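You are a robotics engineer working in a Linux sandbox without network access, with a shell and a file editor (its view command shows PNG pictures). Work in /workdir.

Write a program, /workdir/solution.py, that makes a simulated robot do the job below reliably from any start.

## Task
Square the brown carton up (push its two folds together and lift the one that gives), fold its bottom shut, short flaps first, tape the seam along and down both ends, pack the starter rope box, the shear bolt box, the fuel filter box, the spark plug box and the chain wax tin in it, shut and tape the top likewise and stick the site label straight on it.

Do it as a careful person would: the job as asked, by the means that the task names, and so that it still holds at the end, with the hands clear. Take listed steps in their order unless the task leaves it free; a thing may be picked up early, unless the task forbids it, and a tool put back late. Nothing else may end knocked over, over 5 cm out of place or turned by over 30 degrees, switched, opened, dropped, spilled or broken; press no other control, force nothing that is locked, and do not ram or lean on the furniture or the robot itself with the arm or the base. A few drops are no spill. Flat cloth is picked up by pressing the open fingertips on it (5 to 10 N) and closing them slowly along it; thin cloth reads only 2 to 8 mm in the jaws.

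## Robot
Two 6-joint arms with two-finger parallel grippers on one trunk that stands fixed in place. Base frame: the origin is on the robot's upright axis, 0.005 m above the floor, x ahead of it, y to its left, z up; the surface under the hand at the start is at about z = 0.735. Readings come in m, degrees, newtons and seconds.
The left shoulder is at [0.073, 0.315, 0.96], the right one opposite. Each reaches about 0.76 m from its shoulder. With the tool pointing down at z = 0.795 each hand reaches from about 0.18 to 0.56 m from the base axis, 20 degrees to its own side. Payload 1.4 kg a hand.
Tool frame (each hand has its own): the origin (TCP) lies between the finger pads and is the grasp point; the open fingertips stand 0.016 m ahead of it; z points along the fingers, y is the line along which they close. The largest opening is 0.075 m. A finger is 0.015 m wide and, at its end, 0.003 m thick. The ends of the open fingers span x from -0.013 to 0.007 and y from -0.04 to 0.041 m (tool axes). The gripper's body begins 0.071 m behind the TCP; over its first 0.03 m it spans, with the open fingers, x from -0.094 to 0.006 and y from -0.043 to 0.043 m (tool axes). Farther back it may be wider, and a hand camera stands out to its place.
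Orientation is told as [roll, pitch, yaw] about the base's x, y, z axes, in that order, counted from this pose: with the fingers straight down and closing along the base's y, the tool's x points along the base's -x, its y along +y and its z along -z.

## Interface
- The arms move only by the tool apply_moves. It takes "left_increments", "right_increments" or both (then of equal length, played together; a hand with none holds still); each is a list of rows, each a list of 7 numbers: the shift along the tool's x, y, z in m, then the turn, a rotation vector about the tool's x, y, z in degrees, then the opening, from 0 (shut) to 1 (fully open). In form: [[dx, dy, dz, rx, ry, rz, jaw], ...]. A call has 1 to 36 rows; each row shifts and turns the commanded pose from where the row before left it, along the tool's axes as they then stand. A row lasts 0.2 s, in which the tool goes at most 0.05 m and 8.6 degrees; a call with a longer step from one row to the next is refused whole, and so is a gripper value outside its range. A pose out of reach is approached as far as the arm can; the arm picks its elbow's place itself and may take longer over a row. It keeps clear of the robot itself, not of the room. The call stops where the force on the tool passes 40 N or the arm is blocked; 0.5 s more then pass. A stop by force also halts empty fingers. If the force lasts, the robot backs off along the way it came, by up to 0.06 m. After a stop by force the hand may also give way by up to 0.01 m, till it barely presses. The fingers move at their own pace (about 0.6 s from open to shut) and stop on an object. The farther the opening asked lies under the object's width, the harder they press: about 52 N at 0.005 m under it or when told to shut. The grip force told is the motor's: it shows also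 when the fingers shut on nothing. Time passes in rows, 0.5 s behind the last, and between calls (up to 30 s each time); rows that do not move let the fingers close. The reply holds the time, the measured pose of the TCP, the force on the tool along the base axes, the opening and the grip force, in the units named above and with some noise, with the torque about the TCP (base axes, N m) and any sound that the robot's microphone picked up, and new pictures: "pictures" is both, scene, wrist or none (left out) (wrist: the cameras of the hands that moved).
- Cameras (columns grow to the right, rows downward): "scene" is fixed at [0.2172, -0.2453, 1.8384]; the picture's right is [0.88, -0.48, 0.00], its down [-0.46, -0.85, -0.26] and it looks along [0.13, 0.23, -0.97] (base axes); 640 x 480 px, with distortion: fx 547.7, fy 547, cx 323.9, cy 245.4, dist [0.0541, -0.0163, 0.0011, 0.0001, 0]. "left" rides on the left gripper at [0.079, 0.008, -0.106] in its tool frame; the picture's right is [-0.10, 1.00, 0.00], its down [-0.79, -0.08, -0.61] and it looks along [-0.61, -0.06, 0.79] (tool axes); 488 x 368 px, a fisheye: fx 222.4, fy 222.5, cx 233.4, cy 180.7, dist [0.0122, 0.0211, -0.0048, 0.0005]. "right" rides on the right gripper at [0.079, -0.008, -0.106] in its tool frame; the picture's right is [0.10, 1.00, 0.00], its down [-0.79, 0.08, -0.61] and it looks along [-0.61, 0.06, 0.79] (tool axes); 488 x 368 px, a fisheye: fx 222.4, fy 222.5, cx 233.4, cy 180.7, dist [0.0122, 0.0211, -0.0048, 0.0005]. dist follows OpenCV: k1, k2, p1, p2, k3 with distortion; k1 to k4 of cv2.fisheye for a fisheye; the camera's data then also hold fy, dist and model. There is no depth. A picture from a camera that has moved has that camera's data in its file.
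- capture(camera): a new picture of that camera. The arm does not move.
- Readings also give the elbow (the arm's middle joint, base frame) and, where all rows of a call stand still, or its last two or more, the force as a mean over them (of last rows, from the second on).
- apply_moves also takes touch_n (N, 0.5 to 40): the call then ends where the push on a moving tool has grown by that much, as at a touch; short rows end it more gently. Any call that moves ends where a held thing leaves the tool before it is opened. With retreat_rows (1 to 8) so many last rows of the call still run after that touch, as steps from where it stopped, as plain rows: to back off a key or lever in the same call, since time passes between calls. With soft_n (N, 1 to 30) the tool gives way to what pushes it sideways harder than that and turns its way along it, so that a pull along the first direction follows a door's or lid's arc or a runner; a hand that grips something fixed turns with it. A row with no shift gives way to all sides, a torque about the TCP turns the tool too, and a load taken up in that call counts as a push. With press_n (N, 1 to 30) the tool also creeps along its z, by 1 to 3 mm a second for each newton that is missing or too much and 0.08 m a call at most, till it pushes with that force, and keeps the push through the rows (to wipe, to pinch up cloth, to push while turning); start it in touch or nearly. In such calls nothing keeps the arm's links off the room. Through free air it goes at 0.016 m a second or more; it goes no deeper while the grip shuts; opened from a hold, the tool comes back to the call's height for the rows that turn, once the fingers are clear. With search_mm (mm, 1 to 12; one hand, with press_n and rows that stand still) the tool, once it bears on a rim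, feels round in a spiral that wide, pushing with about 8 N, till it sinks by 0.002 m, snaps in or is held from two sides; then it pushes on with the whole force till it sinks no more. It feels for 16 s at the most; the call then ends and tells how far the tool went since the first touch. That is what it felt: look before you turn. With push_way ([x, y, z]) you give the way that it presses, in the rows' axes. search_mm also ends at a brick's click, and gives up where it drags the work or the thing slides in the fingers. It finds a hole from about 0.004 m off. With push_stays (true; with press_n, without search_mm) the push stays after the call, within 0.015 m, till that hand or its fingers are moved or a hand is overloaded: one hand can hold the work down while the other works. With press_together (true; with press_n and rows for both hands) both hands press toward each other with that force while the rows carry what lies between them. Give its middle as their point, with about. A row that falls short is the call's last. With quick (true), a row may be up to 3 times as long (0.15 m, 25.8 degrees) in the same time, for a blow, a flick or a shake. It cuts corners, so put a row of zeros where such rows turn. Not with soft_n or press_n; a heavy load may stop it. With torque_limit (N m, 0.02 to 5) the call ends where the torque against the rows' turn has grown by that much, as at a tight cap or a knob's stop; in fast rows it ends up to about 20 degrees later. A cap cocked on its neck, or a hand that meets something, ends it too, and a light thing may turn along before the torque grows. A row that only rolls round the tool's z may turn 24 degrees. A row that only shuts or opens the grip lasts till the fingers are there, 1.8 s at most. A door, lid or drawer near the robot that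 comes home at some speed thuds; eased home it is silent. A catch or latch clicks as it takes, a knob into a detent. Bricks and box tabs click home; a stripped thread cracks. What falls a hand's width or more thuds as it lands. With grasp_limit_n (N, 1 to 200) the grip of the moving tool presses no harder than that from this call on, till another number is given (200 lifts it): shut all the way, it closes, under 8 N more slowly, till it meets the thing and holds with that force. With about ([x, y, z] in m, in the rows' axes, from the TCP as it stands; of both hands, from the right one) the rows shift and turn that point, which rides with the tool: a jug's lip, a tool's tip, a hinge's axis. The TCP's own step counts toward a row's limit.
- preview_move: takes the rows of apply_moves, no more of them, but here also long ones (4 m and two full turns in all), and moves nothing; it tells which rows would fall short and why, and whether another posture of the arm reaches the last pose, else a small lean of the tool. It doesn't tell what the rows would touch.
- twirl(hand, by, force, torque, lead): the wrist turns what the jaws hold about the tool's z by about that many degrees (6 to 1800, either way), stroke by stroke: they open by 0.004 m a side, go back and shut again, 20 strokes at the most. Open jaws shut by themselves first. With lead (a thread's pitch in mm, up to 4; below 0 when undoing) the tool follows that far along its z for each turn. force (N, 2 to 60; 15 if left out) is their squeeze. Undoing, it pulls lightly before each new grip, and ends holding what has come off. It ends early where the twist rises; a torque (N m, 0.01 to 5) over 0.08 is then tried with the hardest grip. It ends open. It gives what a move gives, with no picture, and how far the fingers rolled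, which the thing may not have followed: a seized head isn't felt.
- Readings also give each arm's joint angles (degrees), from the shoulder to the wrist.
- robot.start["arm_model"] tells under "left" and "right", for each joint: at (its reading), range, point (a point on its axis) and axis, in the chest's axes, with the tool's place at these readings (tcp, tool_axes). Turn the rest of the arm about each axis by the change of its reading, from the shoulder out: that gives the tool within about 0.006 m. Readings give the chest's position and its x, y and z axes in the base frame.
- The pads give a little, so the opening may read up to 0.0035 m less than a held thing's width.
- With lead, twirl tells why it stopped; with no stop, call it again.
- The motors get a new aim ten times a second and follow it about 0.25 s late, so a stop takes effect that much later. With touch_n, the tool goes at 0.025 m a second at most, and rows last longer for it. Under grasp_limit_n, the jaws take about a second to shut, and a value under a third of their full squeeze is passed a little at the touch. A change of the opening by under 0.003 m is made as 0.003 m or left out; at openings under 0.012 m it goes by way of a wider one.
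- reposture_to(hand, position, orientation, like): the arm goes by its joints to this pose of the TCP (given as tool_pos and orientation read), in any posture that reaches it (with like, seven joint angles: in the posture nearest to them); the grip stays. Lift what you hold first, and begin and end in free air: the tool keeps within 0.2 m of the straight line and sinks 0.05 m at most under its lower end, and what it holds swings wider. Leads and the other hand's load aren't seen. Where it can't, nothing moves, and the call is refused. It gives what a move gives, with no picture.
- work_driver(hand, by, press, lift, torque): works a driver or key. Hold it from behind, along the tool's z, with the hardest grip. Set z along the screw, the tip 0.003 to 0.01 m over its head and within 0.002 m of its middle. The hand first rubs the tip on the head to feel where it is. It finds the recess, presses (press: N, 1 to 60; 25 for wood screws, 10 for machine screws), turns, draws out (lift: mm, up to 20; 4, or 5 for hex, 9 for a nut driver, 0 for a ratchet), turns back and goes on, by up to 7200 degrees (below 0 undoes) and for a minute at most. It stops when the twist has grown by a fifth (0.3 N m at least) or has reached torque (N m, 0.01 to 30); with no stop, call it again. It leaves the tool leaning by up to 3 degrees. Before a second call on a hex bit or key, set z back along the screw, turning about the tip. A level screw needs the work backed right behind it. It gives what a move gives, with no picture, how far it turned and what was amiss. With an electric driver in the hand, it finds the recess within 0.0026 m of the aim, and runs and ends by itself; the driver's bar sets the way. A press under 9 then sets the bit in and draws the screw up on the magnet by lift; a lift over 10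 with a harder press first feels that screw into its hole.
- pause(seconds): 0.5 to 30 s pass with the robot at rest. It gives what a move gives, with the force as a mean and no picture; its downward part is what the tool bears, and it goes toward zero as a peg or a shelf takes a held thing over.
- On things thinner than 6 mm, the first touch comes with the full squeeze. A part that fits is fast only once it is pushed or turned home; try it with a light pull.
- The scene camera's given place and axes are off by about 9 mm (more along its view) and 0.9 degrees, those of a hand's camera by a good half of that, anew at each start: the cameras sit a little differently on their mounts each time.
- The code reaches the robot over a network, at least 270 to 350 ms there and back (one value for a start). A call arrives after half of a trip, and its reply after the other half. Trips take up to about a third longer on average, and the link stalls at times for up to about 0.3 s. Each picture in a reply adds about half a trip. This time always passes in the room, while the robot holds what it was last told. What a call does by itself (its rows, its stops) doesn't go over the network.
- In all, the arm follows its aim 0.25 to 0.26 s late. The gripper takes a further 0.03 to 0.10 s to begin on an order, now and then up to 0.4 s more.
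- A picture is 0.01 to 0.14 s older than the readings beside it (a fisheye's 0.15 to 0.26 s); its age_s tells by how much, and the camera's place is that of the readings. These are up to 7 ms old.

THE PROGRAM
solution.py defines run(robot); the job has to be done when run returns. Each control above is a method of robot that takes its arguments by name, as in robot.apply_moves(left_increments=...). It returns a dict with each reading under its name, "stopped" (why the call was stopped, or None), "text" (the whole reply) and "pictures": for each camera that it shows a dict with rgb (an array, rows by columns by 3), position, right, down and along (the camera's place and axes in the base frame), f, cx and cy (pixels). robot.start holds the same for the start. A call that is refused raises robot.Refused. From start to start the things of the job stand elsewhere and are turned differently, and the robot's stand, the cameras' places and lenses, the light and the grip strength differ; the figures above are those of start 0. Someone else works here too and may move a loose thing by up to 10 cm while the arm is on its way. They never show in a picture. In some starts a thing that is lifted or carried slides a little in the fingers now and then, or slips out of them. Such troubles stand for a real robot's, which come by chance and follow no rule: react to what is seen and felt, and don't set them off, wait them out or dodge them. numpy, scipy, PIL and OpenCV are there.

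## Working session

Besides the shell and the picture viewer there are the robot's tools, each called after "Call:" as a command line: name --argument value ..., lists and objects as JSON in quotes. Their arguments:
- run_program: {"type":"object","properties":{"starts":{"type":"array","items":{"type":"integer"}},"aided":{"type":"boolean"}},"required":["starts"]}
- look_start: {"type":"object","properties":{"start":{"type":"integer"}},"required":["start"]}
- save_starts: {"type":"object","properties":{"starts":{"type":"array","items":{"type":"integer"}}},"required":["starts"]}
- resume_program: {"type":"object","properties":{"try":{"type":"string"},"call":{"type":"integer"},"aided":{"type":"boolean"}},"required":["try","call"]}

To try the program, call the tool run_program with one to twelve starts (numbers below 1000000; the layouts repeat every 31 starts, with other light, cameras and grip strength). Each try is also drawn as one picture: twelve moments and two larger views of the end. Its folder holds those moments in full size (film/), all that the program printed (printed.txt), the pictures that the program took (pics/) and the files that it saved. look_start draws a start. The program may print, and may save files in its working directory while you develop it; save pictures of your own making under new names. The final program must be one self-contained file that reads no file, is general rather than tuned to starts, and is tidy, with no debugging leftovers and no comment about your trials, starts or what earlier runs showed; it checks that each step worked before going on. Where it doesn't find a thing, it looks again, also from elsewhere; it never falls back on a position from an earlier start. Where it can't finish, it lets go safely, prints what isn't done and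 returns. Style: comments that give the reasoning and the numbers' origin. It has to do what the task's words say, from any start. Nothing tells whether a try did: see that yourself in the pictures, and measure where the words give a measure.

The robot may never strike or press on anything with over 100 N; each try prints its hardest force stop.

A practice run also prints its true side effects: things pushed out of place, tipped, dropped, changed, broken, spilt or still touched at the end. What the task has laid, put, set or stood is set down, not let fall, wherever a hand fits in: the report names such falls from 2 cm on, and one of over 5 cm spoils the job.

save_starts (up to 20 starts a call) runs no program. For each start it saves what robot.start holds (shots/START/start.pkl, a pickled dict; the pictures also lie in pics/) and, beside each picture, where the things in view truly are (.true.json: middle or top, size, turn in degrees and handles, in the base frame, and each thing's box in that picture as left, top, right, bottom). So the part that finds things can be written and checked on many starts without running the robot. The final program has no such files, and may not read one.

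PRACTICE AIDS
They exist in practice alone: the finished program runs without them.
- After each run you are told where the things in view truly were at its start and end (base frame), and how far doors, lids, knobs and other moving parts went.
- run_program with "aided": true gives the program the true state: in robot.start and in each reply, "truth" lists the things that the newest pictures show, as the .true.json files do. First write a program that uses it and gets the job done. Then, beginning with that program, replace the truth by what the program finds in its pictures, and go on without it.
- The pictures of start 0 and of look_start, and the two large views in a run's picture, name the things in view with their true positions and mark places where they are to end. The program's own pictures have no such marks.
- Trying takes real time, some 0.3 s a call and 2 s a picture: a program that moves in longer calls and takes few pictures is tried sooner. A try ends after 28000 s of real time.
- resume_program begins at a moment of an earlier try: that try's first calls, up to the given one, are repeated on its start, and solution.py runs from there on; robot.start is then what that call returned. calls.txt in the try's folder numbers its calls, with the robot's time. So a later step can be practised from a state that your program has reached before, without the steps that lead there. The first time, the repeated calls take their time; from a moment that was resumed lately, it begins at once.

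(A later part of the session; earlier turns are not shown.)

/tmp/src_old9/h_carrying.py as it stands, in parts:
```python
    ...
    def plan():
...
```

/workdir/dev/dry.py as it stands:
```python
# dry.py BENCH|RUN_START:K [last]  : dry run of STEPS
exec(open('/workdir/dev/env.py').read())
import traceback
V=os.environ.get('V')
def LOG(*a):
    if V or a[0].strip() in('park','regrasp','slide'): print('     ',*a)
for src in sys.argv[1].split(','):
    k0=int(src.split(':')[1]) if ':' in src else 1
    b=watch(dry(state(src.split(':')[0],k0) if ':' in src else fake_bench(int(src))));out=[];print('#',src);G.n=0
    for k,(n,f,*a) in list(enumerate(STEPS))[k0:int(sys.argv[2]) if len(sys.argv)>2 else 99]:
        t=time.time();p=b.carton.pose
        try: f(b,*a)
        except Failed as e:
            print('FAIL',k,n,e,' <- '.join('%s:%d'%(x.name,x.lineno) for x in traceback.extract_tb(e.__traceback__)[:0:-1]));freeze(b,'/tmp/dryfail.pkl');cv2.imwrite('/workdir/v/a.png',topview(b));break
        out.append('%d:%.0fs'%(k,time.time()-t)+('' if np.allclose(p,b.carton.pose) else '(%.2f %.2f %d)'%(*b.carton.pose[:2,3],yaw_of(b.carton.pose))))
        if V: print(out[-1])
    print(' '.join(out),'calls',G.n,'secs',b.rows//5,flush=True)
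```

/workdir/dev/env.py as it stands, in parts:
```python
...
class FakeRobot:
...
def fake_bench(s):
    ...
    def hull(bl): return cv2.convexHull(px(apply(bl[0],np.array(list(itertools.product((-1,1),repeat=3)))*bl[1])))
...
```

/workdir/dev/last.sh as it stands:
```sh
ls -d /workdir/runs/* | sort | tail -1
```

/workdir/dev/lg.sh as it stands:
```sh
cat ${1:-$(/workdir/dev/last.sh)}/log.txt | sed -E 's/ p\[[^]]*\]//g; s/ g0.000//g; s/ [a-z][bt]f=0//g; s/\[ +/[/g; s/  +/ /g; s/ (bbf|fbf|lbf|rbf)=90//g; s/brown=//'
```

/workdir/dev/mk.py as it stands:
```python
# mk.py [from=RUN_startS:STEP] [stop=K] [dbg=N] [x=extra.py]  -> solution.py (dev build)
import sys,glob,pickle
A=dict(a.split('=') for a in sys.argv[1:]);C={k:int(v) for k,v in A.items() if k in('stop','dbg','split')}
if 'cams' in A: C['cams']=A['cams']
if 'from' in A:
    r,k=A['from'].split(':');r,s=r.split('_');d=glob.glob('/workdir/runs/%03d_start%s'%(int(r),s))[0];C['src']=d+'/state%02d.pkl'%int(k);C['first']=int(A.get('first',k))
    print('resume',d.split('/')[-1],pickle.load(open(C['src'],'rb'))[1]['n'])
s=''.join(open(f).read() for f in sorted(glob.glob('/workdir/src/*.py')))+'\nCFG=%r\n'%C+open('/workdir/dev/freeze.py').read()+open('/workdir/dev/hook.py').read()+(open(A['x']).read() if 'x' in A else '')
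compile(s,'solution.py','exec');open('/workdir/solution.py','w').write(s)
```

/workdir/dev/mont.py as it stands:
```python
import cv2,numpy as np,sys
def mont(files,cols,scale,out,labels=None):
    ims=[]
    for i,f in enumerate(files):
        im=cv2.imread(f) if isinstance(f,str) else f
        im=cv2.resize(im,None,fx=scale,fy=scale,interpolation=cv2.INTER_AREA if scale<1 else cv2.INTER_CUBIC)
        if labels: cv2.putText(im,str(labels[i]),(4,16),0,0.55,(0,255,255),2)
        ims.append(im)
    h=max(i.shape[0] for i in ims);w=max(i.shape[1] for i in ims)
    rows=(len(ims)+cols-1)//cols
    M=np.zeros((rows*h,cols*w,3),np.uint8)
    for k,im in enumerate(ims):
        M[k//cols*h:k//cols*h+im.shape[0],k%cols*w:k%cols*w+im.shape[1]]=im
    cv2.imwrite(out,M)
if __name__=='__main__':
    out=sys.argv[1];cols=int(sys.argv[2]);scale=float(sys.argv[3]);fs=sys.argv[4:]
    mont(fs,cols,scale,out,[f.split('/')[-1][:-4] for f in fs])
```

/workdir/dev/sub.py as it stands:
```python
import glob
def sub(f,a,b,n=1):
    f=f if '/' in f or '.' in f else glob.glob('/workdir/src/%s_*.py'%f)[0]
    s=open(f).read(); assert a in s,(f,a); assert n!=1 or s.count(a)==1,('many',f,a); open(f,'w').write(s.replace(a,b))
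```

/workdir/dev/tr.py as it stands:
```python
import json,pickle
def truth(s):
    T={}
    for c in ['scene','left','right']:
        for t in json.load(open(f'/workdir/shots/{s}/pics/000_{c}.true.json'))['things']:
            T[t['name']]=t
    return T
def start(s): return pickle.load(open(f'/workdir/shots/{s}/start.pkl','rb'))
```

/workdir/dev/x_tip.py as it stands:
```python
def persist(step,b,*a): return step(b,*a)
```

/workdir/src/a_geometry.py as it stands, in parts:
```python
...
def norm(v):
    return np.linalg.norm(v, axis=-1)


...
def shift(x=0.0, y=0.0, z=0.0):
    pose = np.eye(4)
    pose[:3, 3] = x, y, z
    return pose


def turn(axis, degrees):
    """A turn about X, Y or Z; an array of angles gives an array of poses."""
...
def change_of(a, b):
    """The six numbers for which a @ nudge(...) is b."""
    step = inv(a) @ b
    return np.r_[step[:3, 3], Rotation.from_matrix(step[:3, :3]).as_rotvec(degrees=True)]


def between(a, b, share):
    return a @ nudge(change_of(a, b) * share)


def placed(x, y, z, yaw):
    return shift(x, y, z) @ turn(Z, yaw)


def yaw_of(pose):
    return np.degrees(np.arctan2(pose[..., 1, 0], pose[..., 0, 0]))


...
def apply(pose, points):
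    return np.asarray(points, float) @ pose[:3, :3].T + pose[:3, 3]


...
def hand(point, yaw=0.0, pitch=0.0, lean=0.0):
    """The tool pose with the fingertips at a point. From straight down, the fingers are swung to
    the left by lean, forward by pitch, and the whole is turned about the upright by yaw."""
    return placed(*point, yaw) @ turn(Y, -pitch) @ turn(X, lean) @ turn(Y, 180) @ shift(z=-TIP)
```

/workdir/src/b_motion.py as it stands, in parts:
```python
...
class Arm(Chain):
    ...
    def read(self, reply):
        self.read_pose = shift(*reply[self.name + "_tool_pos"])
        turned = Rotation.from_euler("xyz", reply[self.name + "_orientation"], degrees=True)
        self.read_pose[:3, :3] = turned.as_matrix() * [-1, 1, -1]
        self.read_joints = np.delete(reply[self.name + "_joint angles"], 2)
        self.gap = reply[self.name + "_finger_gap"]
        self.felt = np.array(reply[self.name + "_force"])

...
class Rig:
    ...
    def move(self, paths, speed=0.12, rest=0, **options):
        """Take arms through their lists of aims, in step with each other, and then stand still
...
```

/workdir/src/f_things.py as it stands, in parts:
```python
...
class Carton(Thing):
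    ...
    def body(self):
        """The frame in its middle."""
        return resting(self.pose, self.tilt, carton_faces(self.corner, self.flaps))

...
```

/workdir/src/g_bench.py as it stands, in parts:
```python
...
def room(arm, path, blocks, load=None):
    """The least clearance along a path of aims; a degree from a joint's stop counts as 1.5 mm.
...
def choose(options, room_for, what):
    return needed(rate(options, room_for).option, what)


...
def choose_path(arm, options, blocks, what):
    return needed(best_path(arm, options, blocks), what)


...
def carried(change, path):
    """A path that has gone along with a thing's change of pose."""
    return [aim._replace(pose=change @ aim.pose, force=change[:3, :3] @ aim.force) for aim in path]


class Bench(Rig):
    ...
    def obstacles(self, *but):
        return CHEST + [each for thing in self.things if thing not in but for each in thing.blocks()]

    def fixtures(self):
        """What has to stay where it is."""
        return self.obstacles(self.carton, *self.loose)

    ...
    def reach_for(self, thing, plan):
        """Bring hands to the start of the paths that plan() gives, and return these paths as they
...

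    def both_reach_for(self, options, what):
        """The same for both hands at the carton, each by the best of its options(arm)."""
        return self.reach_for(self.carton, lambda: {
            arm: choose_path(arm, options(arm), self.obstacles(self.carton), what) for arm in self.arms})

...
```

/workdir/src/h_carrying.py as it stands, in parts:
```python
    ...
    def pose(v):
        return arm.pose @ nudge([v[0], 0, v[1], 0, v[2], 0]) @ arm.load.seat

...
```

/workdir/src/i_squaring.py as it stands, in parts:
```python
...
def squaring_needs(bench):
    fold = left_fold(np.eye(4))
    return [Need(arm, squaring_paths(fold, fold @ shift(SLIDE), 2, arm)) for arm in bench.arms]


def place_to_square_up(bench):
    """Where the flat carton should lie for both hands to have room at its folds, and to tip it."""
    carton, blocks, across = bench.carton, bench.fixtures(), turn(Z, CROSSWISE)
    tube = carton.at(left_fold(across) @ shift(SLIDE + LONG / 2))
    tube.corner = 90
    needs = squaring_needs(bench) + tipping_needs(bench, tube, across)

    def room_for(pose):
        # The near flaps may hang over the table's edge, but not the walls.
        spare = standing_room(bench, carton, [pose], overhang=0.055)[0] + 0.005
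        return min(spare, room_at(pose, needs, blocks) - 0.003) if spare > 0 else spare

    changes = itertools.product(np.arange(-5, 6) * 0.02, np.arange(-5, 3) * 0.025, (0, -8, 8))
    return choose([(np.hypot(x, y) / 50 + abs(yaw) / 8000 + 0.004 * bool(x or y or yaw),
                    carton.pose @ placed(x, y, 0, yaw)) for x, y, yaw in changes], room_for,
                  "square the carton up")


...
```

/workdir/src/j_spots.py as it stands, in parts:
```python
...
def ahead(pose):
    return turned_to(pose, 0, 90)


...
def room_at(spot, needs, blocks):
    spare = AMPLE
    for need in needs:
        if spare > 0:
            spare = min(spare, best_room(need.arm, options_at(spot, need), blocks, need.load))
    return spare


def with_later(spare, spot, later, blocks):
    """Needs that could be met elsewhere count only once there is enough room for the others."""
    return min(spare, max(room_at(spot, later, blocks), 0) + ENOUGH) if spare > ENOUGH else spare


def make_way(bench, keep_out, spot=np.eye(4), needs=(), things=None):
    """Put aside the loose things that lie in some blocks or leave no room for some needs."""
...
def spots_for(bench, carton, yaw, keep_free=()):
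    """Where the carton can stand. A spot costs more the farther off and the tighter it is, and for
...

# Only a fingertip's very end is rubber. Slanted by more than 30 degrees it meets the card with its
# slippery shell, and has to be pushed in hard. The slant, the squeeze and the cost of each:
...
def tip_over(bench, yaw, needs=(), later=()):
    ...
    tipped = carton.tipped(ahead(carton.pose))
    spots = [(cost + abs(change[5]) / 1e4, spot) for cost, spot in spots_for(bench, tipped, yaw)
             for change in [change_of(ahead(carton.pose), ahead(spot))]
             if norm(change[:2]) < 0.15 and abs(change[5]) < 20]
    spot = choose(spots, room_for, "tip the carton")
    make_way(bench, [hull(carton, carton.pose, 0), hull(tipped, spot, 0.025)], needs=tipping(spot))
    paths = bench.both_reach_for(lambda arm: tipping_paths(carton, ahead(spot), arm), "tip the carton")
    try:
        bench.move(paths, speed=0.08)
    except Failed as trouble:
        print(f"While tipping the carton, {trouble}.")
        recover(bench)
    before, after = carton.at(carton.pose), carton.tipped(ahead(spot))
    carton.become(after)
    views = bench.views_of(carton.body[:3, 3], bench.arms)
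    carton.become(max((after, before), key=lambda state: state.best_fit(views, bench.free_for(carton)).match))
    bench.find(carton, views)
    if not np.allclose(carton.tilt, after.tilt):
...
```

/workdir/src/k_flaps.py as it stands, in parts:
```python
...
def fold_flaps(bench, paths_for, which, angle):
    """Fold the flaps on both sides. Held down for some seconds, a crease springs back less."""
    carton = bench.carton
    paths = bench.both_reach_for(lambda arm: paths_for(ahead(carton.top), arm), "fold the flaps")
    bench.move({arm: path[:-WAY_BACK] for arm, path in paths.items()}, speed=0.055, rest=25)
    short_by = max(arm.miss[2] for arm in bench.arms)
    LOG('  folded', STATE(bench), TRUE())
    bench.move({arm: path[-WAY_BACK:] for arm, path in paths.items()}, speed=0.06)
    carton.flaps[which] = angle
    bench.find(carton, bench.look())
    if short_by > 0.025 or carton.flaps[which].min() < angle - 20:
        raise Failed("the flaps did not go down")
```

View /workdir/v/a.png

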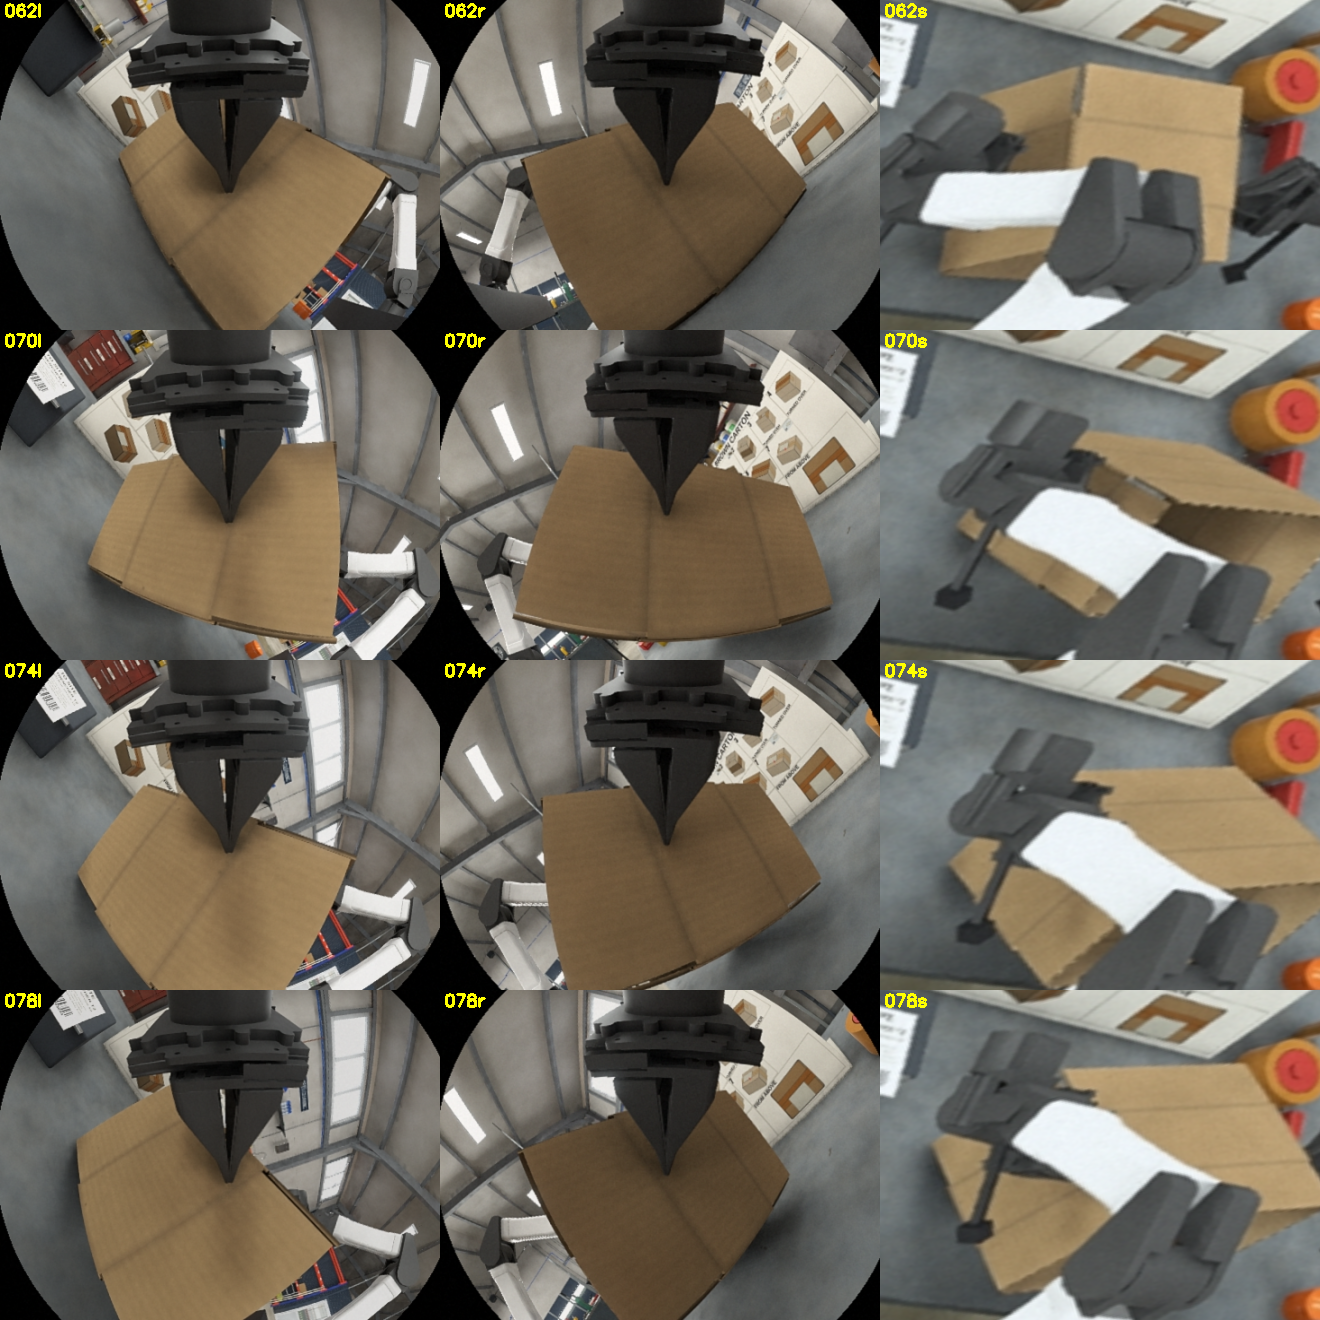

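```bash
cd /workdir && cat > /tmp/scan.py <<'E'
exec(open('/workdir/dev/env.py').read())
b=fake_bench(20)
def paths(pose,arm,slant,first,less,roll,gap):
    far,wide,middle=.1255,.114,.079;out=[]
    for angle,lift,o in [(0,.05,.04),(0,0,0),(20,.01,0),(45,.01,0),(65,.01,0),(90,0,0),(90,.02,.04)]:
        tip=shift(z=lift)@between(pose@shift(far),pose@shift(-middle),np.interp(angle,[8,65],[0,1]))@shift(*apply(turn(Y,angle),[-far-.015,arm.side*(wide+o),middle]))
        out.append(Aim(tip@hand(0*Z,0,first-less*angle/90,arm.side*(slant-90))@turn(Z,roll*arm.side),gap))
    return out
for slant in (24,32):
  print('slant',slant)
  for yaw in (-20,0,20):
    print(' yaw',yaw)
    for x in (.5,.44,.38,.33):
        row=[]
        for y in (.2,.15,.1,.05,0,-.05,-.1,-.15,-.2):
            P=placed(x,y,0,yaw);s=''
            for arm in b.arms:
                o=[max(room(arm,paths(P,arm,slant,f,90,r,.04),CHEST) for f in (30,45,60,75,90,105,120)) for r in (90,-90)]
                c=max(room(arm,paths(P,arm,slant,f,l,r,0),CHEST) for f in (20,45,70,90) for l in (0,30) for r in(90,-90,0))
                s+=('B' if min(o)>.005 else 'P' if o[0]>.005 else 'M' if o[1]>.005 else 's' if c>.005 else '.')
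            row.append(s)
        print('  %.2f'%x,' '.join(row))
E
python3 /tmp/scan.py; grep -c '^#' /tmp/dryall.txt; grep -E '^#|FAIL' /tmp/dryall.txt | grep -B1 FAIL | cut -c1-200
```

```text
slant 24
 yaw -20
  0.50 .P .P .P .P .P sP sM sM sM
  0.44 .P .P .P .P sP ss sM sM MM
  0.38 .P .P .. .. s. s. sM MM Bs
  0.33 .. .. .. s. s. s. M. M. P.
 yaw 0
  0.50 .P sP sP sM MM Ms Ps Ps P.
  0.44 .P sP sP MM sM BM Ps Ps P.
  0.38 .P sP sP MP MM ss Ps Ps P.
  0.33 .P sP sP Ms MM sM Ps Ps P.
 yaw 20
  0.50 ss Ms Ms Ps Ps P. P. P. P.
  0.44 MM MM Ms ss Ps P. P. P. P.
  0.38 sM MM Ms ss .s .s .. P. P.
  0.33 .P .M .M .M .s .s .. .. ..
slant 32
 yaw -20
  0.50 .P .P .P sP sP sP sM sM sM
  0.44 .P .P .P sP sP ss sM MM MM
  0.38 .P .P sP s. s. s. ss Ms Ms
  0.33 .s .P s. s. s. M. s. s. M.
 yaw 0
  0.50 sP ss ss sM MM Ms ss Ps Ps
  0.44 sP sP sP MB sM Ms Ps Ps Ps
  0.38 sP sP MP sM MM MM PM Ps Ps
  0.33 sP sP ss Ms MM sM ss Ps Ps
 yaw 20
  0.50 Ms ss Ms ss Ps Ps P. P. P.
  0.44 MM MM Ms ss Ps Ps Ps P. P.
  0.38 sM sM sM .s .s .s Ps P. P.
  0.33 .s .M .s .M .s .s .s P. s.
13
# 1
FAIL 10 pack the fuel filter box there is no room to take the fuel filter box needed:44 <- <lambda>:63 <- reach_for:237 <- take:62 <- put:138 <- take_for:152 <- pack:49 <- <lambda>:50
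--
# 9
FAIL 8 pack the starter rope box there is no room to take the starter rope box needed:44 <- <lambda>:63 <- reach_for:237 <- take:62 <- put:138 <- take_for:152 <- pack:49 <- <lambda>:50
# 10
FAIL 16 put the tape gun back there is no room to put the tape gun down needed:44 <- put:140 <- lay_gun_down:122
```

```bash
cd /workdir && cat > /tmp/scan.py <<'E'
exec(open('/workdir/dev/env.py').read())
b=fake_bench(20)
def paths(pose,arm,tilt,pitch,along,back):
    out=[]
    for angle,t,o,gap in [(0,tilt,.03,.05),(0,tilt,0,.05),(90-tilt,tilt,0,0),(60,30,0,0),(90,0,0,0),(90,0,.05,.04)]:
        far,middle=.1255,.079
        p=pose@shift(np.interp(angle,[0,90],[far,-middle]))@shift(*apply(turn(Y,angle),[-2*far,along*arm.side,2*middle-.002]))
        out.append(Aim(p@turn(Y,-t)@hand([0,0,o-.025],-90*arm.side+back,pitch),gap))
    return out
for yaw in (-30,0,20):
    print(' yaw',yaw)
    for x in (.52,.46,.42,.38,.35,.32):
        row=[]
        for y in (.2,.1,0,-.1,-.2,-.27):
            P=placed(x,y,0,yaw);s=[]
            for tilt in (65,55,45,35):
                s=[(room(arm,paths(P,arm,tilt,p,a,k),CHEST),arm.name[0],p,int(a*100),k) for arm in b.arms for p,k in((10,0),(25,0),(40,0),(52,0),(-10,180),(-30,180),(10,180)) for a in(-.04,0,.04,.08)]
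                if max(s)[0]>.005: break
            m=max(s);row.append('%-14s'%('%d%s p%d a%d%s'%(tilt,*m[1:4],'b'*(m[4]>0)) if m[0]>.005 else '-'))
        print('  %.2f'%x,' '.join(row))
E
python3 /tmp/scan.py
```

```text
 yaw -30
  0.52 35r p52 a8     65r p52 a4     65r p52 a0     65r p52 a0     65r p52 a-4    65r p52 a-4   
  0.46 -              35r p52 a-4    55r p52 a-4    65r p52 a-4    65r p40 a-4    45r p40 a-4   
  0.42 -              -              35r p52 a-4    55r p52 a-4    65r p40 a-4    45r p25 a0    
  0.38 -              -              -              45r p52 a4     45r p40 a-4    55r p25 a-4   
  0.35 -              -              -              35r p52 a4     35r p40 a-4    -             
  0.32 -              -              -              -              -              -             
 yaw 0
  0.52 -              -              -              -              -              -             
  0.46 -              -              -              -              -              -             
  0.42 -              65r p52 a8     65r p52 a-4    65l p52 a8     -              -             
  0.38 -              45r p52 a8     65r p52 a0     45l p52 a8     -              -             
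  0.35 -              45l p25 a0     35r p40 a4     45r p25 a0     -              -             
  0.32 -              -              -              -              -              -             
 yaw 20
  0.52 -              55l p52 a4     65l p52 a8     65l p52 a8     -              -             
  0.46 45l p40 a-4    65l p52 a-4    65l p52 a8     35l p52 a8     -              -             
  0.42 35l p40 a-4    65l p52 a0     45l p52 a8     -              -              -             
  0.38 45l p25 a-4    45l p40 a4     -              -              -              -             
  0.35 35l p40 a-4    -              35r p52 a-4    -              -              -             
  0.32 -              35r p52 a8     -              -              -              -             
```

```bash
cd /workdir && cat > /tmp/scan.py <<'E'
exec(open('/workdir/dev/env.py').read())
b=fake_bench(20)
def paths(pose,goal,arm,tilt,pitch,along,back):
    far,middle=.1255,.079
    a=pose@shift(-far,along*arm.side,2*middle)@turn(Y,-tilt);e=goal@shift(middle,along*arm.side,2*far+.01)@turn(Y,-5)
    g=lambda p,o=0:Aim(p@hand([0,0,o-.025],-90*arm.side+back,pitch),.04)
    return [g(shift(-.03)@a),g(a),g(shift(z=.05)@between(a,e,.25)),g(shift(z=.07)@between(a,e,.5)),g(shift(z=.05)@between(a,e,.75)),g(e),g(e,.03)]
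GR=[(arm,p,a,k) for arm in b.arms for p,k in((25,0),(40,0),(52,0),(10,0)) for a in(0,-.04,.04,.08)]
for yaw in (-30,-15,0):
    print(' yaw',yaw)
    for x in (.52,.46,.42,.38,.35,.32):
        row=[]
        for y in (.2,.1,0,-.1,-.2,-.27):
            P=placed(x,y,0,yaw);r='-'
            goals=sorted([placed(u,v,0,w) for u in (.3,.34,.38,.42) for v in (-.15,-.1,-.05,0,.05,.1,.15) for w in (-15,0,15)],key=lambda g:norm((g-P)[:2,3])+abs(yaw_of(g)-yaw)/500)
            for tilt in (55,45,35):
                S=[g for g in GR if room(g[0],paths(P,P,g[0],tilt,*g[1:])[:2],CHEST)>.005]
                if S and r=='-': r='?%d'%tilt
                m=next(((G,g) for G in goals for g in S if room(g[0],paths(P,G,g[0],tilt,*g[1:]),CHEST)>.005),None)
                if m: r='%d%s%d>%d'%(tilt,m[1][0].name[0],m[1][1],100*norm((m[0]-P)[:2,3]));break
            row.append('%-9s'%r)
        print('  %.2f'%x,' '.join(row))
E
python3 /tmp/scan.py; grep -E '^1:' /tmp/dryall.txt | cut -d' ' -f1-3 | tr '\n' ' '
```

```text
 yaw -30
  0.52 55r52>14  55r40>10  55r25>10  55r25>10  55r25>11  55r25>15 
  0.46 45l10>13  55l40>4   55r52>4   55r25>4   55r25>6   55r25>12 
  0.42 -         45l40>0   55l40>0   55r52>0   55r25>5   55r25>12 
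  0.38 -         35l40>0   55l52>0   55l40>0   55r40>5   55l52>12 
  0.35 -         35l10>4   45l40>0   55l40>0   55l52>5   55l52>12 
  0.32 -         -         35l25>2   55l25>2   55l40>5   55l52>12 
 yaw -15
  0.52 55r52>11  55r40>10  55r25>10  55r25>10  55r25>11  55r25>15 
  0.46 45l40>6   55l40>4   55r40>4   55r25>4   55r25>6   55l52>12 
  0.42 35l40>6   55l10>9   55l52>0   55r25>0   55r25>5   55l52>14 
  0.38 -         45l25>0   55l10>6   55r40>0   55l52>6   45l52>12 
  0.35 -         45l10>0   55l10>0   55l40>0   45l52>5   -        
  0.32 -         -         35l25>2   -         -         -        
 yaw 0
  0.52 55l40>11  55l40>10  55l40>10  55l52>10  55l52>11  55l52>15 
  0.46 55r52>6   55r40>4   55l40>4   55l52>4   55l52>6   45l52>12 
  0.42 55l10>9   55r52>0   55l40>0   55l52>0   55r10>9   35r10>14 
  0.38 45l10>6   55l25>0   55l25>0   55r25>0   45r10>6   -        
  0.35 -         35l25>0   -         35r25>0   -         -        
  0.32 -         -         -         -         -         -        
1:14s(0.37 -0.09 -89) 1:7s(0.48 -0.02 -84) 1:15s(0.48 0.10 -79) 1:18s(0.44 -0.07 -68) 1:12s(0.38 -0.19 -101) 1:13s(0.47 0.13 -70) 1:11s(0.36 -0.12 -89) 1:7s(0.44 -0.10 -99) 1:10s(0.44 -0.20 -106) 1:13s(0.44 -0.11 -75) 1:15s(0.39 -0.05 -101) 1:4s(0.39 0.13 -79) 1:9s(0.48 -0.05 -79) 1:8s(0.49 -0.16 -84) 
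```

```bash
cd /workdir && pkill -f dry.py; cp -r src /tmp/src_bak12 && python3 - <<'E'
exec(open('/workdir/dev/sub.py').read())
f=glob.glob('/workdir/src/j_*.py')[0];s=open(f).read()
a=s.index("# Only a fingertip's very end is rubber.");e=s.index("    try:\n        bench.move(paths, speed=0.08)")
s=s[:a]+'''def rolling(carton, goal, angles):
    """The frames of the carton's far lower edge as it is tipped over that and drawn to a goal."""
    start = ahead(carton.pose)
    far = apply(inv(start) @ carton.pose, carton.faces)[..., 0].max()
    return np.array([between(start @ shift(far), goal @ shift(-carton.body[2, 3]), np.interp(angle, [15, 75], [0, 1]))
                     @ turn(Y, angle) @ shift(-far) for angle in angles])


def raising_paths(carton, goal, arm):
    """A hand pinches the lying carton's upper flap and swings it up. It cannot come in level, so
    its jaws close only as the flap turns in line with them."""
    edge = shift(-HEIGHT / 2 - FLAP, -SHORT / 2 * cos(carton.corner), 2 * carton.body[2, 3] - CARD / 2)
    angles = np.array([0, 0, 0, 0, 0, 10, 20, 32, 45, 57, 68, 79, 90, 90, 90, 90, 90, 90])
    rolled = rolling(carton, goal, angles) @ edge
    rolled[5:-5, 2, 3] += 0.004
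    rolled[-1] = shift(z=0.055) @ rolled[-1]
    for dip in (35, 45, 55):
        askew = np.maximum(dip - angles, 0)
        gaps = 0.026 * sin(askew) / cos(askew)
        frames = rolled @ turn(Y, askew - 90) @ np.array([shift(gap / 2) for gap in gaps])
        frames[0] = rolled[0] @ shift(-0.04) @ inv(rolled[0]) @ frames[0]
        gaps[:3], gaps[3:5], gaps[-4:] = gaps[0] + 0.037, gaps[0] + CARD, 0.04
        for pitch, along in itertools.product((25, 40, 10, 50), (0, 0.035, -0.035)):
            yield (dip - 35) / 3000 + abs(pitch - 25) / 1e4 + abs(along) / 20, list(map(
                Aim, frames @ hand([0, along, -0.026], -90 * arm.side, pitch), gaps))


def tipping_paths(carton, goal, arm):
    """Two fingertips hold the taped carton by its side walls, nearer than its middle, so that its
    own weight swings it over. Only a fingertip's very end is rubber: the more it is slanted, the
    harder it has to be pushed in."""
    # The carton's angle, its lift, the squeeze, and how far the fingertips are off its walls.
    stages = [(0, 0.07, 0, 0.05), (0, 0, 0, 0.02), (0, 0, 0, 0), (0, 0, 13, 0),
              *((angle, 0.015, 13, 0) for angle in np.linspace(8, 72, 7)), (78, 0.002, 13, 0),
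              (90, -0.001, 8, 0), (90, -0.001, 0, 0), (90, 0, 0, 0.03), (90, 0.04, 0, 0.06)]
    tips = [shift(z=lift) @ frame @ shift(-0.025, arm.side * (SHORT / 2 + 0.002 + out), carton.body[2, 3])
            @ turn(Y, -angle) for frame, (angle, lift, _, out)
            in zip(rolling(carton, goal, [stage[0] for stage in stages]), stages)]
    for first, less, slant in itertools.product((50, 35, 20), (60, 35, 10), (22, 28, 34, 40)):
        yield (60 - less) / 2e4 + (slant - 22) / 2000, [
            Aim(tip @ hand(0 * Z, 0, first - less * angle / 90, arm.side * (slant - 90)), 0,
                -arm.side * squeeze * tip[:3, 1] + 0.5 * Z * (lift > 0))
            for tip, (angle, lift, squeeze, _) in zip(tips, stages)]


def tipping_needs(bench, carton):
    """For a carton to be tipped about where it is."""
    return [Need(arm, list(tipping_paths(carton, ahead(carton.pose), arm))) for arm in bench.arms]


def tip_over(bench, yaw, needs=(), later=()):
    """Roll the carton a quarter turn away from the robot, to a spot that suits some needs. The bare
    tube would fold up between two hands, so that is raised by a flap."""
    carton, blocks = bench.carton, bench.fixtures()
    paths_for, teams = ((tipping_paths, [bench.arms]) if carton.taped else
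                        (raising_paths, [[arm] for arm in bench.arms]))

    def tipping(spot, arms):
        return [Need(arm, list(paths_for(carton, ahead(spot), arm))) for arm in arms]

    def room_for(plan):
        spare = room_at(plan[0], needs, blocks)
        if spare > 0:
            spare = min(spare, room_at(np.eye(4), tipping(*plan), blocks))
        return with_later(spare, plan[0], later, blocks)

    tipped = carton.tipped(ahead(carton.pose))
    plans = [(cost + abs(change[5]) / 1e4, (spot, arms)) for cost, spot in spots_for(bench, tipped, yaw)
             for change in [change_of(ahead(carton.pose), ahead(spot))]
             if norm(change[:2]) < 0.16 and abs(change[5]) < 25 for arms in teams]
    spot, arms = choose(plans, room_for, "tip the carton")
    LOG('  tip', spot[:2, 3], int(yaw_of(spot)), [arm.name for arm in arms])
    make_way(bench, [hull(carton, carton.pose, 0), hull(tipped, spot, 0.025)], needs=tipping(spot, arms))
    paths = bench.reach_for_carton(lambda arm: paths_for(carton, ahead(spot), arm), "tip the carton", arms)
'''+s[e:].replace("bench.move(paths, speed=0.08)","bench.move(paths, speed=0.08, grasp_limit_n=30)",1)
open(f,'w').write(s)
sub('g','''    def both_reach_for(self, options, what):
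        """The same for both hands at the carton, each by the best of its options(arm)."""
        return self.reach_for(self.carton, lambda: {
            arm: choose_path(arm, options(arm), self.obstacles(self.carton), what) for arm in self.arms})''','''    def reach_for_carton(self, options, what, arms=None):
        """The same at the carton, for each hand by the best of its options(arm)."""
        return self.reach_for(self.carton, lambda: {
            arm: choose_path(arm, options(arm), self.obstacles(self.carton), what) for arm in arms or self.arms})''')
sub('i','both_reach_for','reach_for_carton',0);sub('k','both_reach_for','reach_for_carton',0)
sub('i','''    needs = squaring_needs(bench) + tipping_needs(bench, tube, across)
''','''    needs = squaring_needs(bench)
    pinches = [Need(arm, [(cost, carried(inv(across), path[:7]))
                          for cost, path in raising_paths(tube, ahead(tube.pose), arm)]) for arm in bench.arms]
''')
sub('i','''        return min(spare, room_at(pose, needs, blocks) - 0.003) if spare > 0 else spare
''','''        if spare > 0:
            spare = min(spare, room_at(pose, needs, blocks) - 0.003)
        return min(spare, max(room_at(pose, [need], blocks) for need in pinches)) if spare > 0 else spare
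''')
sub('i','to have room at its folds, and to tip it.','to have room at its folds, and one to raise it.')
E
V=1 python3 dev/dry.py 94_10:2,94_0:2,94_8:2,94_29:2 4; python3 dev/mk.py from=94_10:2 stop=3 split=2 x=dev/x_tip.py cams=wrist
```

```text
# 94_10:2
        tip [ 0.4  -0.05] -96 ['right']
2:2s(0.40 -0.05 -96)
        spot [ 0.4  -0.05] -96 0.015 here
        folded  
3:1s
2:2s(0.40 -0.05 -96) 3:1s calls 9 secs 44
# 94_0:2
        tip [ 0.34  -0.075] -102 ['right']
2:33s(0.34 -0.07 -102)
        spot [ 0.34  -0.075] -102 0.015 here
        folded  
3:1s
2:33s(0.34 -0.07 -102) 3:1s calls 9 secs 44
# 94_8:2
        tip [ 0.38 -0.15] -119 ['right']
2:18s(0.38 -0.15 -119)
        spot [ 0.38 -0.15] -119 0.01042112368433823 here
        folded  
3:1s
2:18s(0.38 -0.15 -119) 3:1s calls 9 secs 45
# 94_29:2
        tip [ 0.3  -0.15] -90 ['right']
2:46s(0.30 -0.15 -90)
        spot [ 0.36  -0.125] -108 0.015 
        spot [ 0.36  -0.125] -108 0.015 here
        folded  
3:3s(0.36 -0.13 -108)
2:46s(0.30 -0.15 -90) 3:3s(0.36 -0.13 -108) calls 14 secs 57
resume 094_start10 52
```

Call:
resume_program --try "094_start10" --call 52 --aided true

```text
start 10: the program ran to its end; ended at 196 s after 16 calls; force stops 0; side effects: none; picture: runs/096_start10/film.png
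truly, at the start (base frame, m): brown carton middle [0.426, 0.021, 0.749], turned -101.0 degrees; starter rope box middle [0.487, 0.37, 0.759], turned -33.0 degrees; brown carton inside top [0.382, 0.029, 0.825], turned -101.0 degrees; shear bolt box middle [0.371, 0.429, 0.762], turned -177.0 degrees; fuel filter box middle [0.416, 0.199, 0.766], turned 159.0 degrees; spark plug box middle [0.403, 0.295, 0.76], turned 174.0 degrees; chain wax tin middle [0.207, -0.452, 0.764], turned 79.0 degrees; site label middle [0.569, 0.213, 0.822], turned -101.0 degrees; brown carton back bottom flap middle [0.311, -0.11, 0.758], turned to 0.0 degrees (shut 90.0, open 0.0); brown carton back wall middle [0.398, -0.127, 0.758], turned to 178.0 degrees (shut 90.0, open 0.0); brown carton front bottom flap middle [0.339, 0.037, 0.749], turned to 0.0 degrees (shut 90.0, open 0.0); brown carton left bottom flap middle [0.349, 0.071, 0.755], turned to 0.0 degrees (shut 90.0, open 0.0); brown carton left wall middle [0.432, 0.055, 0.755], turned to 2.0 degrees (shut 90.0, open 0.0); brown carton back top flap middle [0.486, -0.143, 0.758], turned to 0.0 degrees (shut 90.0, open 0.0); label feeder middle [0.594, 0.208, 0.784], turned -101.0 degrees; brown carton front top flap middle [0.513, 0.004, 0.749], turned to 0.0 degrees (shut 90.0, open 0.0)
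truly, at the end (base frame, m): brown carton middle [0.328, -0.032, 0.749], turned -84.0 degrees; starter rope box middle [0.487, 0.37, 0.759], turned -33.0 degrees; shear bolt box middle [0.371, 0.429, 0.762], turned -177.0 degrees; fuel filter box middle [0.481, 0.486, 0.766], turned -156.0 degrees; spark plug box middle [0.403, 0.295, 0.76], turned 174.0 degrees; chain wax tin middle [0.207, -0.452, 0.764], turned 79.0 degrees; site label middle [0.569, 0.213, 0.822], turned -101.0 degrees; brown carton back bottom flap middle [0.242, -0.062, 0.901], turned to -0.4 degrees (shut 90.0, open 0.0); brown carton back wall middle [0.33, -0.052, 0.901], turned to 97.9 degrees (shut 90.0, open 0.0); brown carton left wall middle [0.317, 0.069, 0.825], turned to 82.1 degrees (shut 90.0, open 0.0); brown carton back top flap middle [0.419, -0.042, 0.901], turned to 0.3 degrees (shut 90.0, open 0.0); brown carton right bottom flap middle [0.257, -0.162, 0.825], turned to 1.4 degrees (shut 90.0, open 0.0); brown carton right wall middle [0.342, -0.153, 0.825], turned to 82.1 degrees (shut 90.0, open 0.0); brown carton left top flap middle [0.401, 0.079, 0.825], turned to 0.0 degrees (shut 90.0, open 0.0); brown carton left bottom flap middle [0.232, 0.06, 0.825], turned to 0.0 degrees (shut 90.0, open 0.0); brown carton right top flap middle [0.426, -0.143, 0.825], turned to -0.0 degrees (shut 90.0, open 0.0)
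truly, parts that move: brown carton back bottom flap turns from 90 (shut) to 0 (open) degrees: 0 at the start, -4.2 to 0 on the way, -0.4 at the end; brown carton back wall turns from 90 (shut) to 0 (open) degrees: 178 at the start, 93 to 178 on the way, 97.9 at the end; brown carton front bottom flap turns from 90 (shut) to 0 (open) degrees: 0 at the start, 0 to 1.3 on the way, 1.2 at the end; brown carton left bottom flap turns from 90 (shut) to 0 (open) degrees: 0 at the start, 0 to 0 on the way, 0 at the end; brown carton left wall turns from 90 (shut) to 0 (open) degrees: 2 at the start, 2 to 87 on the way, 82.1 at the end; brown carton back top flap turns from 90 (shut) to 0 (open) degrees: 0 at the start, 0 to 0.3 on the way, 0.3 at the end; brown carton front top flap turns from 90 (shut) to 0 (open) degrees: 0 at the start, 0 to 0 on the way, 0 at the end; brown carton left top flap turns from 90 (shut) to 0 (open) degrees: 0 at the start, 0 to 0 on the way, 0 at the end
While tipping the carton, a move ended early (stopped in row 5 (right hand): the held thing left the tool; the commanded pose is now the measured one).
FAIL the carton did not tip over
```

```bash
cd /workdir && sh dev/lg.sh && python3 dev/vw.py 96_10 56,58,60,62,64,66,68,72 0 l 390
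```

```text
== 2 stand it on end #52 t=0 cpu=0
 tip [0.4 -0.05] -96 ['right']
 fit #55 carton [0.405 -0.056] [-95 87 2 0 1 1] m0.96 1391 d[1 1 0] lw=87 [0.412, -0.054] -95
 > 2/18 #57 t=172 |l e[0 0 -2] 0d F[1 0 0] g0 |r e[-1 0 1] 0d F[-3 -2 -1] g63 lw=87 [0.412, -0.054] -95
 > 4/18 #59 t=176 |l e[0 0 -2] 0d F[2 0 1] g0 |r e[0 2 3] 1d F[-2 -1 1] g30 lw=87 [0.414, -0.053] -95
 > 6/18 #61 t=179 |l e[0 0 -2] 0d F[2 0 0] g0 |r e[0 -1 2] 0d F[0 0 -3] g17 bbf=-4 lw=85 [0.414, -0.052] -95
 !! #62 {'stopped': 'stopped in row 5 (right hand): the held thing left the tool; the commanded pose is now the measured one'} |l e[0 0 -2] 0d F[0 0 -1] g0 |r e[-1 0 1] 1d F[0 1 0] g5
 FAILED #63 a move ended early (stopped in row 5 (right hand): the held thing left the tool; the commanded pose is now the measured one)
 fit #67 carton NO [0.412 -0.031] [-85 81 2 -2 1 1] m0.22 1396 d[7 25 10] lw=82 [0.328, -0.032] -84
 fit #67 carton [0.321 -0.039] [-84 81 2 0 1 1] m0.83 1227 d[-84 16 11] lw=82 [0.328, -0.032] -84
 FAILED #67 the carton did not tip over
tip_over:1882 <- stand_up:2288 <- persist:2448 <- run:2433
 > fail #68 t=196 |l e[5 2 -4] 1d F[0 1 0] g0 |r e[0 0 -2] 0d F[-1 0 -2] g5 lw=82 [0.328, -0.032] -84
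```

View /workdir/v/a.png

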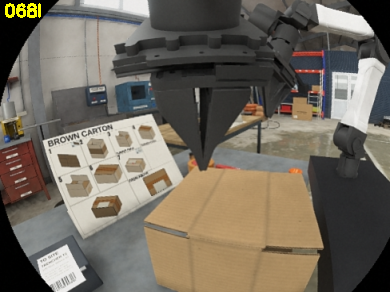

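```bash
cd /workdir && python3 dev/vw.py 96_10 57,59,61 0 lr 500
```

```text
(no output)
```

View /workdir/v/a.png

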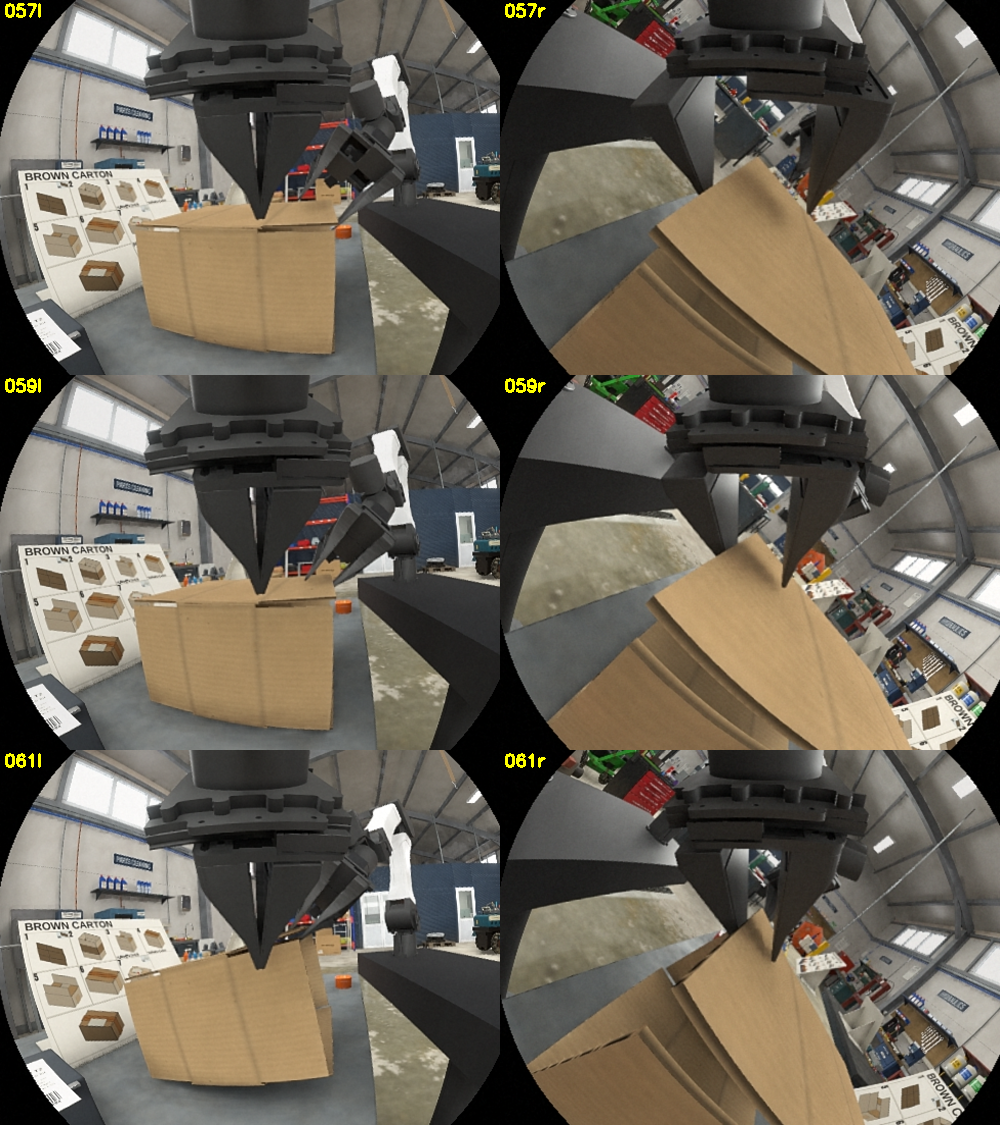

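```bash
cd /workdir && python3 - <<'E'
exec(open('/workdir/dev/sub.py').read())
f=glob.glob('/workdir/src/j_*.py')[0];s=open(f).read()
a=s.index("    angles = np.array([0, 0, 0, 0, 0, 10");e=s.index("        for pitch, along in itertools.product((25, 40, 10, 50)")
s=s[:a]+'''    angles = np.array([0, 0, 0, 0, 10, 20, 32, 45, 57, 68, 79, 90, 90, 90, 90, 90, 90])
    rolled = rolling(carton, goal, angles) @ edge
    rolled[0] = rolled[0] @ shift(-0.04)
    rolled[2:-5, 2, 3] += 0.004
    rolled[-1, 2, 3] += 0.055
    for dip in (35, 45, 55):
        askew = np.maximum(dip - angles, 0)
        across = 0.026 * sin(askew) / cos(askew)  # how much of the opening the flap takes up
        frames = rolled @ turn(Y, askew - 90) @ np.array([shift(width / 2) for width in across])
        gaps = [across[0] + 0.037] * 2 + [0] * 11 + [0.04] * 4
'''+s[e:].replace("bench.move(paths, speed=0.08, grasp_limit_n=30)","bench.move(paths, speed=0.08, grasp_limit_n=10)",1)
s=s.replace("its jaws close only as the flap turns in line with them.","its jaws grip lightly, and close as the flap turns in line with them.")
open(f,'w').write(s)
E
python3 dev/mk.py from=94_10:2 stop=4 split=3 x=dev/x_tip.py cams=wrist
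```

```text
resume 094_start10 52
```

Call:
resume_program --try "094_start10" --call 52 --aided true

```text
start 10: the program ran to its end; ended at 248 s after 37 calls; force stops 0; side effects: none; picture: runs/097_start10/film.png
truly, at the start (base frame, m): brown carton middle [0.426, 0.021, 0.749], turned -101.0 degrees; starter rope box middle [0.487, 0.37, 0.759], turned -33.0 degrees; brown carton inside top [0.382, 0.029, 0.825], turned -101.0 degrees; shear bolt box middle [0.371, 0.429, 0.762], turned -177.0 degrees; fuel filter box middle [0.416, 0.199, 0.766], turned 159.0 degrees; spark plug box middle [0.403, 0.295, 0.76], turned 174.0 degrees; chain wax tin middle [0.207, -0.452, 0.764], turned 79.0 degrees; site label middle [0.569, 0.213, 0.822], turned -101.0 degrees; brown carton back bottom flap middle [0.311, -0.11, 0.758], turned to 0.0 degrees (shut 90.0, open 0.0); brown carton back wall middle [0.398, -0.127, 0.758], turned to 178.0 degrees (shut 90.0, open 0.0); brown carton front bottom flap middle [0.339, 0.037, 0.749], turned to 0.0 degrees (shut 90.0, open 0.0); brown carton left bottom flap middle [0.349, 0.071, 0.755], turned to 0.0 degrees (shut 90.0, open 0.0); brown carton left wall middle [0.432, 0.055, 0.755], turned to 2.0 degrees (shut 90.0, open 0.0); brown carton back top flap middle [0.486, -0.143, 0.758], turned to 0.0 degrees (shut 90.0, open 0.0); label feeder middle [0.594, 0.208, 0.784], turned -101.0 degrees; brown carton front top flap middle [0.513, 0.004, 0.749], turned to 0.0 degrees (shut 90.0, open 0.0)
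truly, at the end (base frame, m): brown carton middle [0.336, -0.103, 0.873], turned -29.0 degrees; starter rope box middle [0.487, 0.37, 0.759], turned -33.0 degrees; brown carton inside top [0.374, -0.036, 0.918], turned -29.0 degrees; shear bolt box middle [0.371, 0.429, 0.762], turned -177.0 degrees; fuel filter box middle [0.481, 0.486, 0.766], turned -156.0 degrees; spark plug box middle [0.403, 0.295, 0.76], turned 174.0 degrees; chain wax tin middle [0.207, -0.452, 0.764], turned 79.0 degrees; site label middle [0.569, 0.213, 0.822], turned -101.0 degrees; brown carton front bottom flap middle [0.336, -0.104, 0.962], turned to -0.4 degrees (shut 90.0, open 0.0); brown carton left bottom flap middle [0.311, -0.022, 0.958], turned to 1.5 degrees (shut 90.0, open 0.0); brown carton left wall middle [0.311, -0.021, 0.873], turned to 48.9 degrees (shut 90.0, open 0.0); brown carton back bottom flap middle [0.479, -0.049, 0.962], turned to -1.3 degrees (shut 90.0, open 0.0); brown carton right bottom flap middle [0.504, -0.131, 0.958], turned to 1.4 degrees (shut 90.0, open 0.0); brown carton front top flap middle [0.336, -0.104, 0.785], turned to -0.7 degrees (shut 90.0, open 0.0); brown carton left top flap middle [0.311, -0.021, 0.789], turned to 0.0 degrees (shut 90.0, open 0.0); brown carton back wall middle [0.479, -0.049, 0.873], turned to 131.1 degrees (shut 90.0, open 0.0)
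truly, parts that move: brown carton back bottom flap turns from 90 (shut) to 0 (open) degrees: 0 at the start, -6.4 to 1.3 on the way, -1.3 at the end; brown carton back wall turns from 90 (shut) to 0 (open) degrees: 178 at the start, 93 to 178 on the way, 131.1 at the end; brown carton front bottom flap turns from 90 (shut) to 0 (open) degrees: 0 at the start, -3.4 to 1.3 on the way, -0.4 at the end; brown carton left bottom flap turns from 90 (shut) to 0 (open) degrees: 0 at the start, 0 to 4.5 on the way, 1.5 at the end; brown carton left wall turns from 90 (shut) to 0 (open) degrees: 2 at the start, 2 to 87 on the way, 48.9 at the end; brown carton back top flap turns from 90 (shut) to 0 (open) degrees: 0 at the start, 0 to 0.3 on the way, 0.3 at the end; brown carton front top flap turns from 90 (shut) to 0 (open) degrees: 0 at the start, -0.7 to 0 on the way, -0.7 at the end; brown carton left top flap turns from 90 (shut) to 0 (open) degrees: 0 at the start, 0 to 0 on the way, 0 at the end
FAIL the flaps did not go down
```

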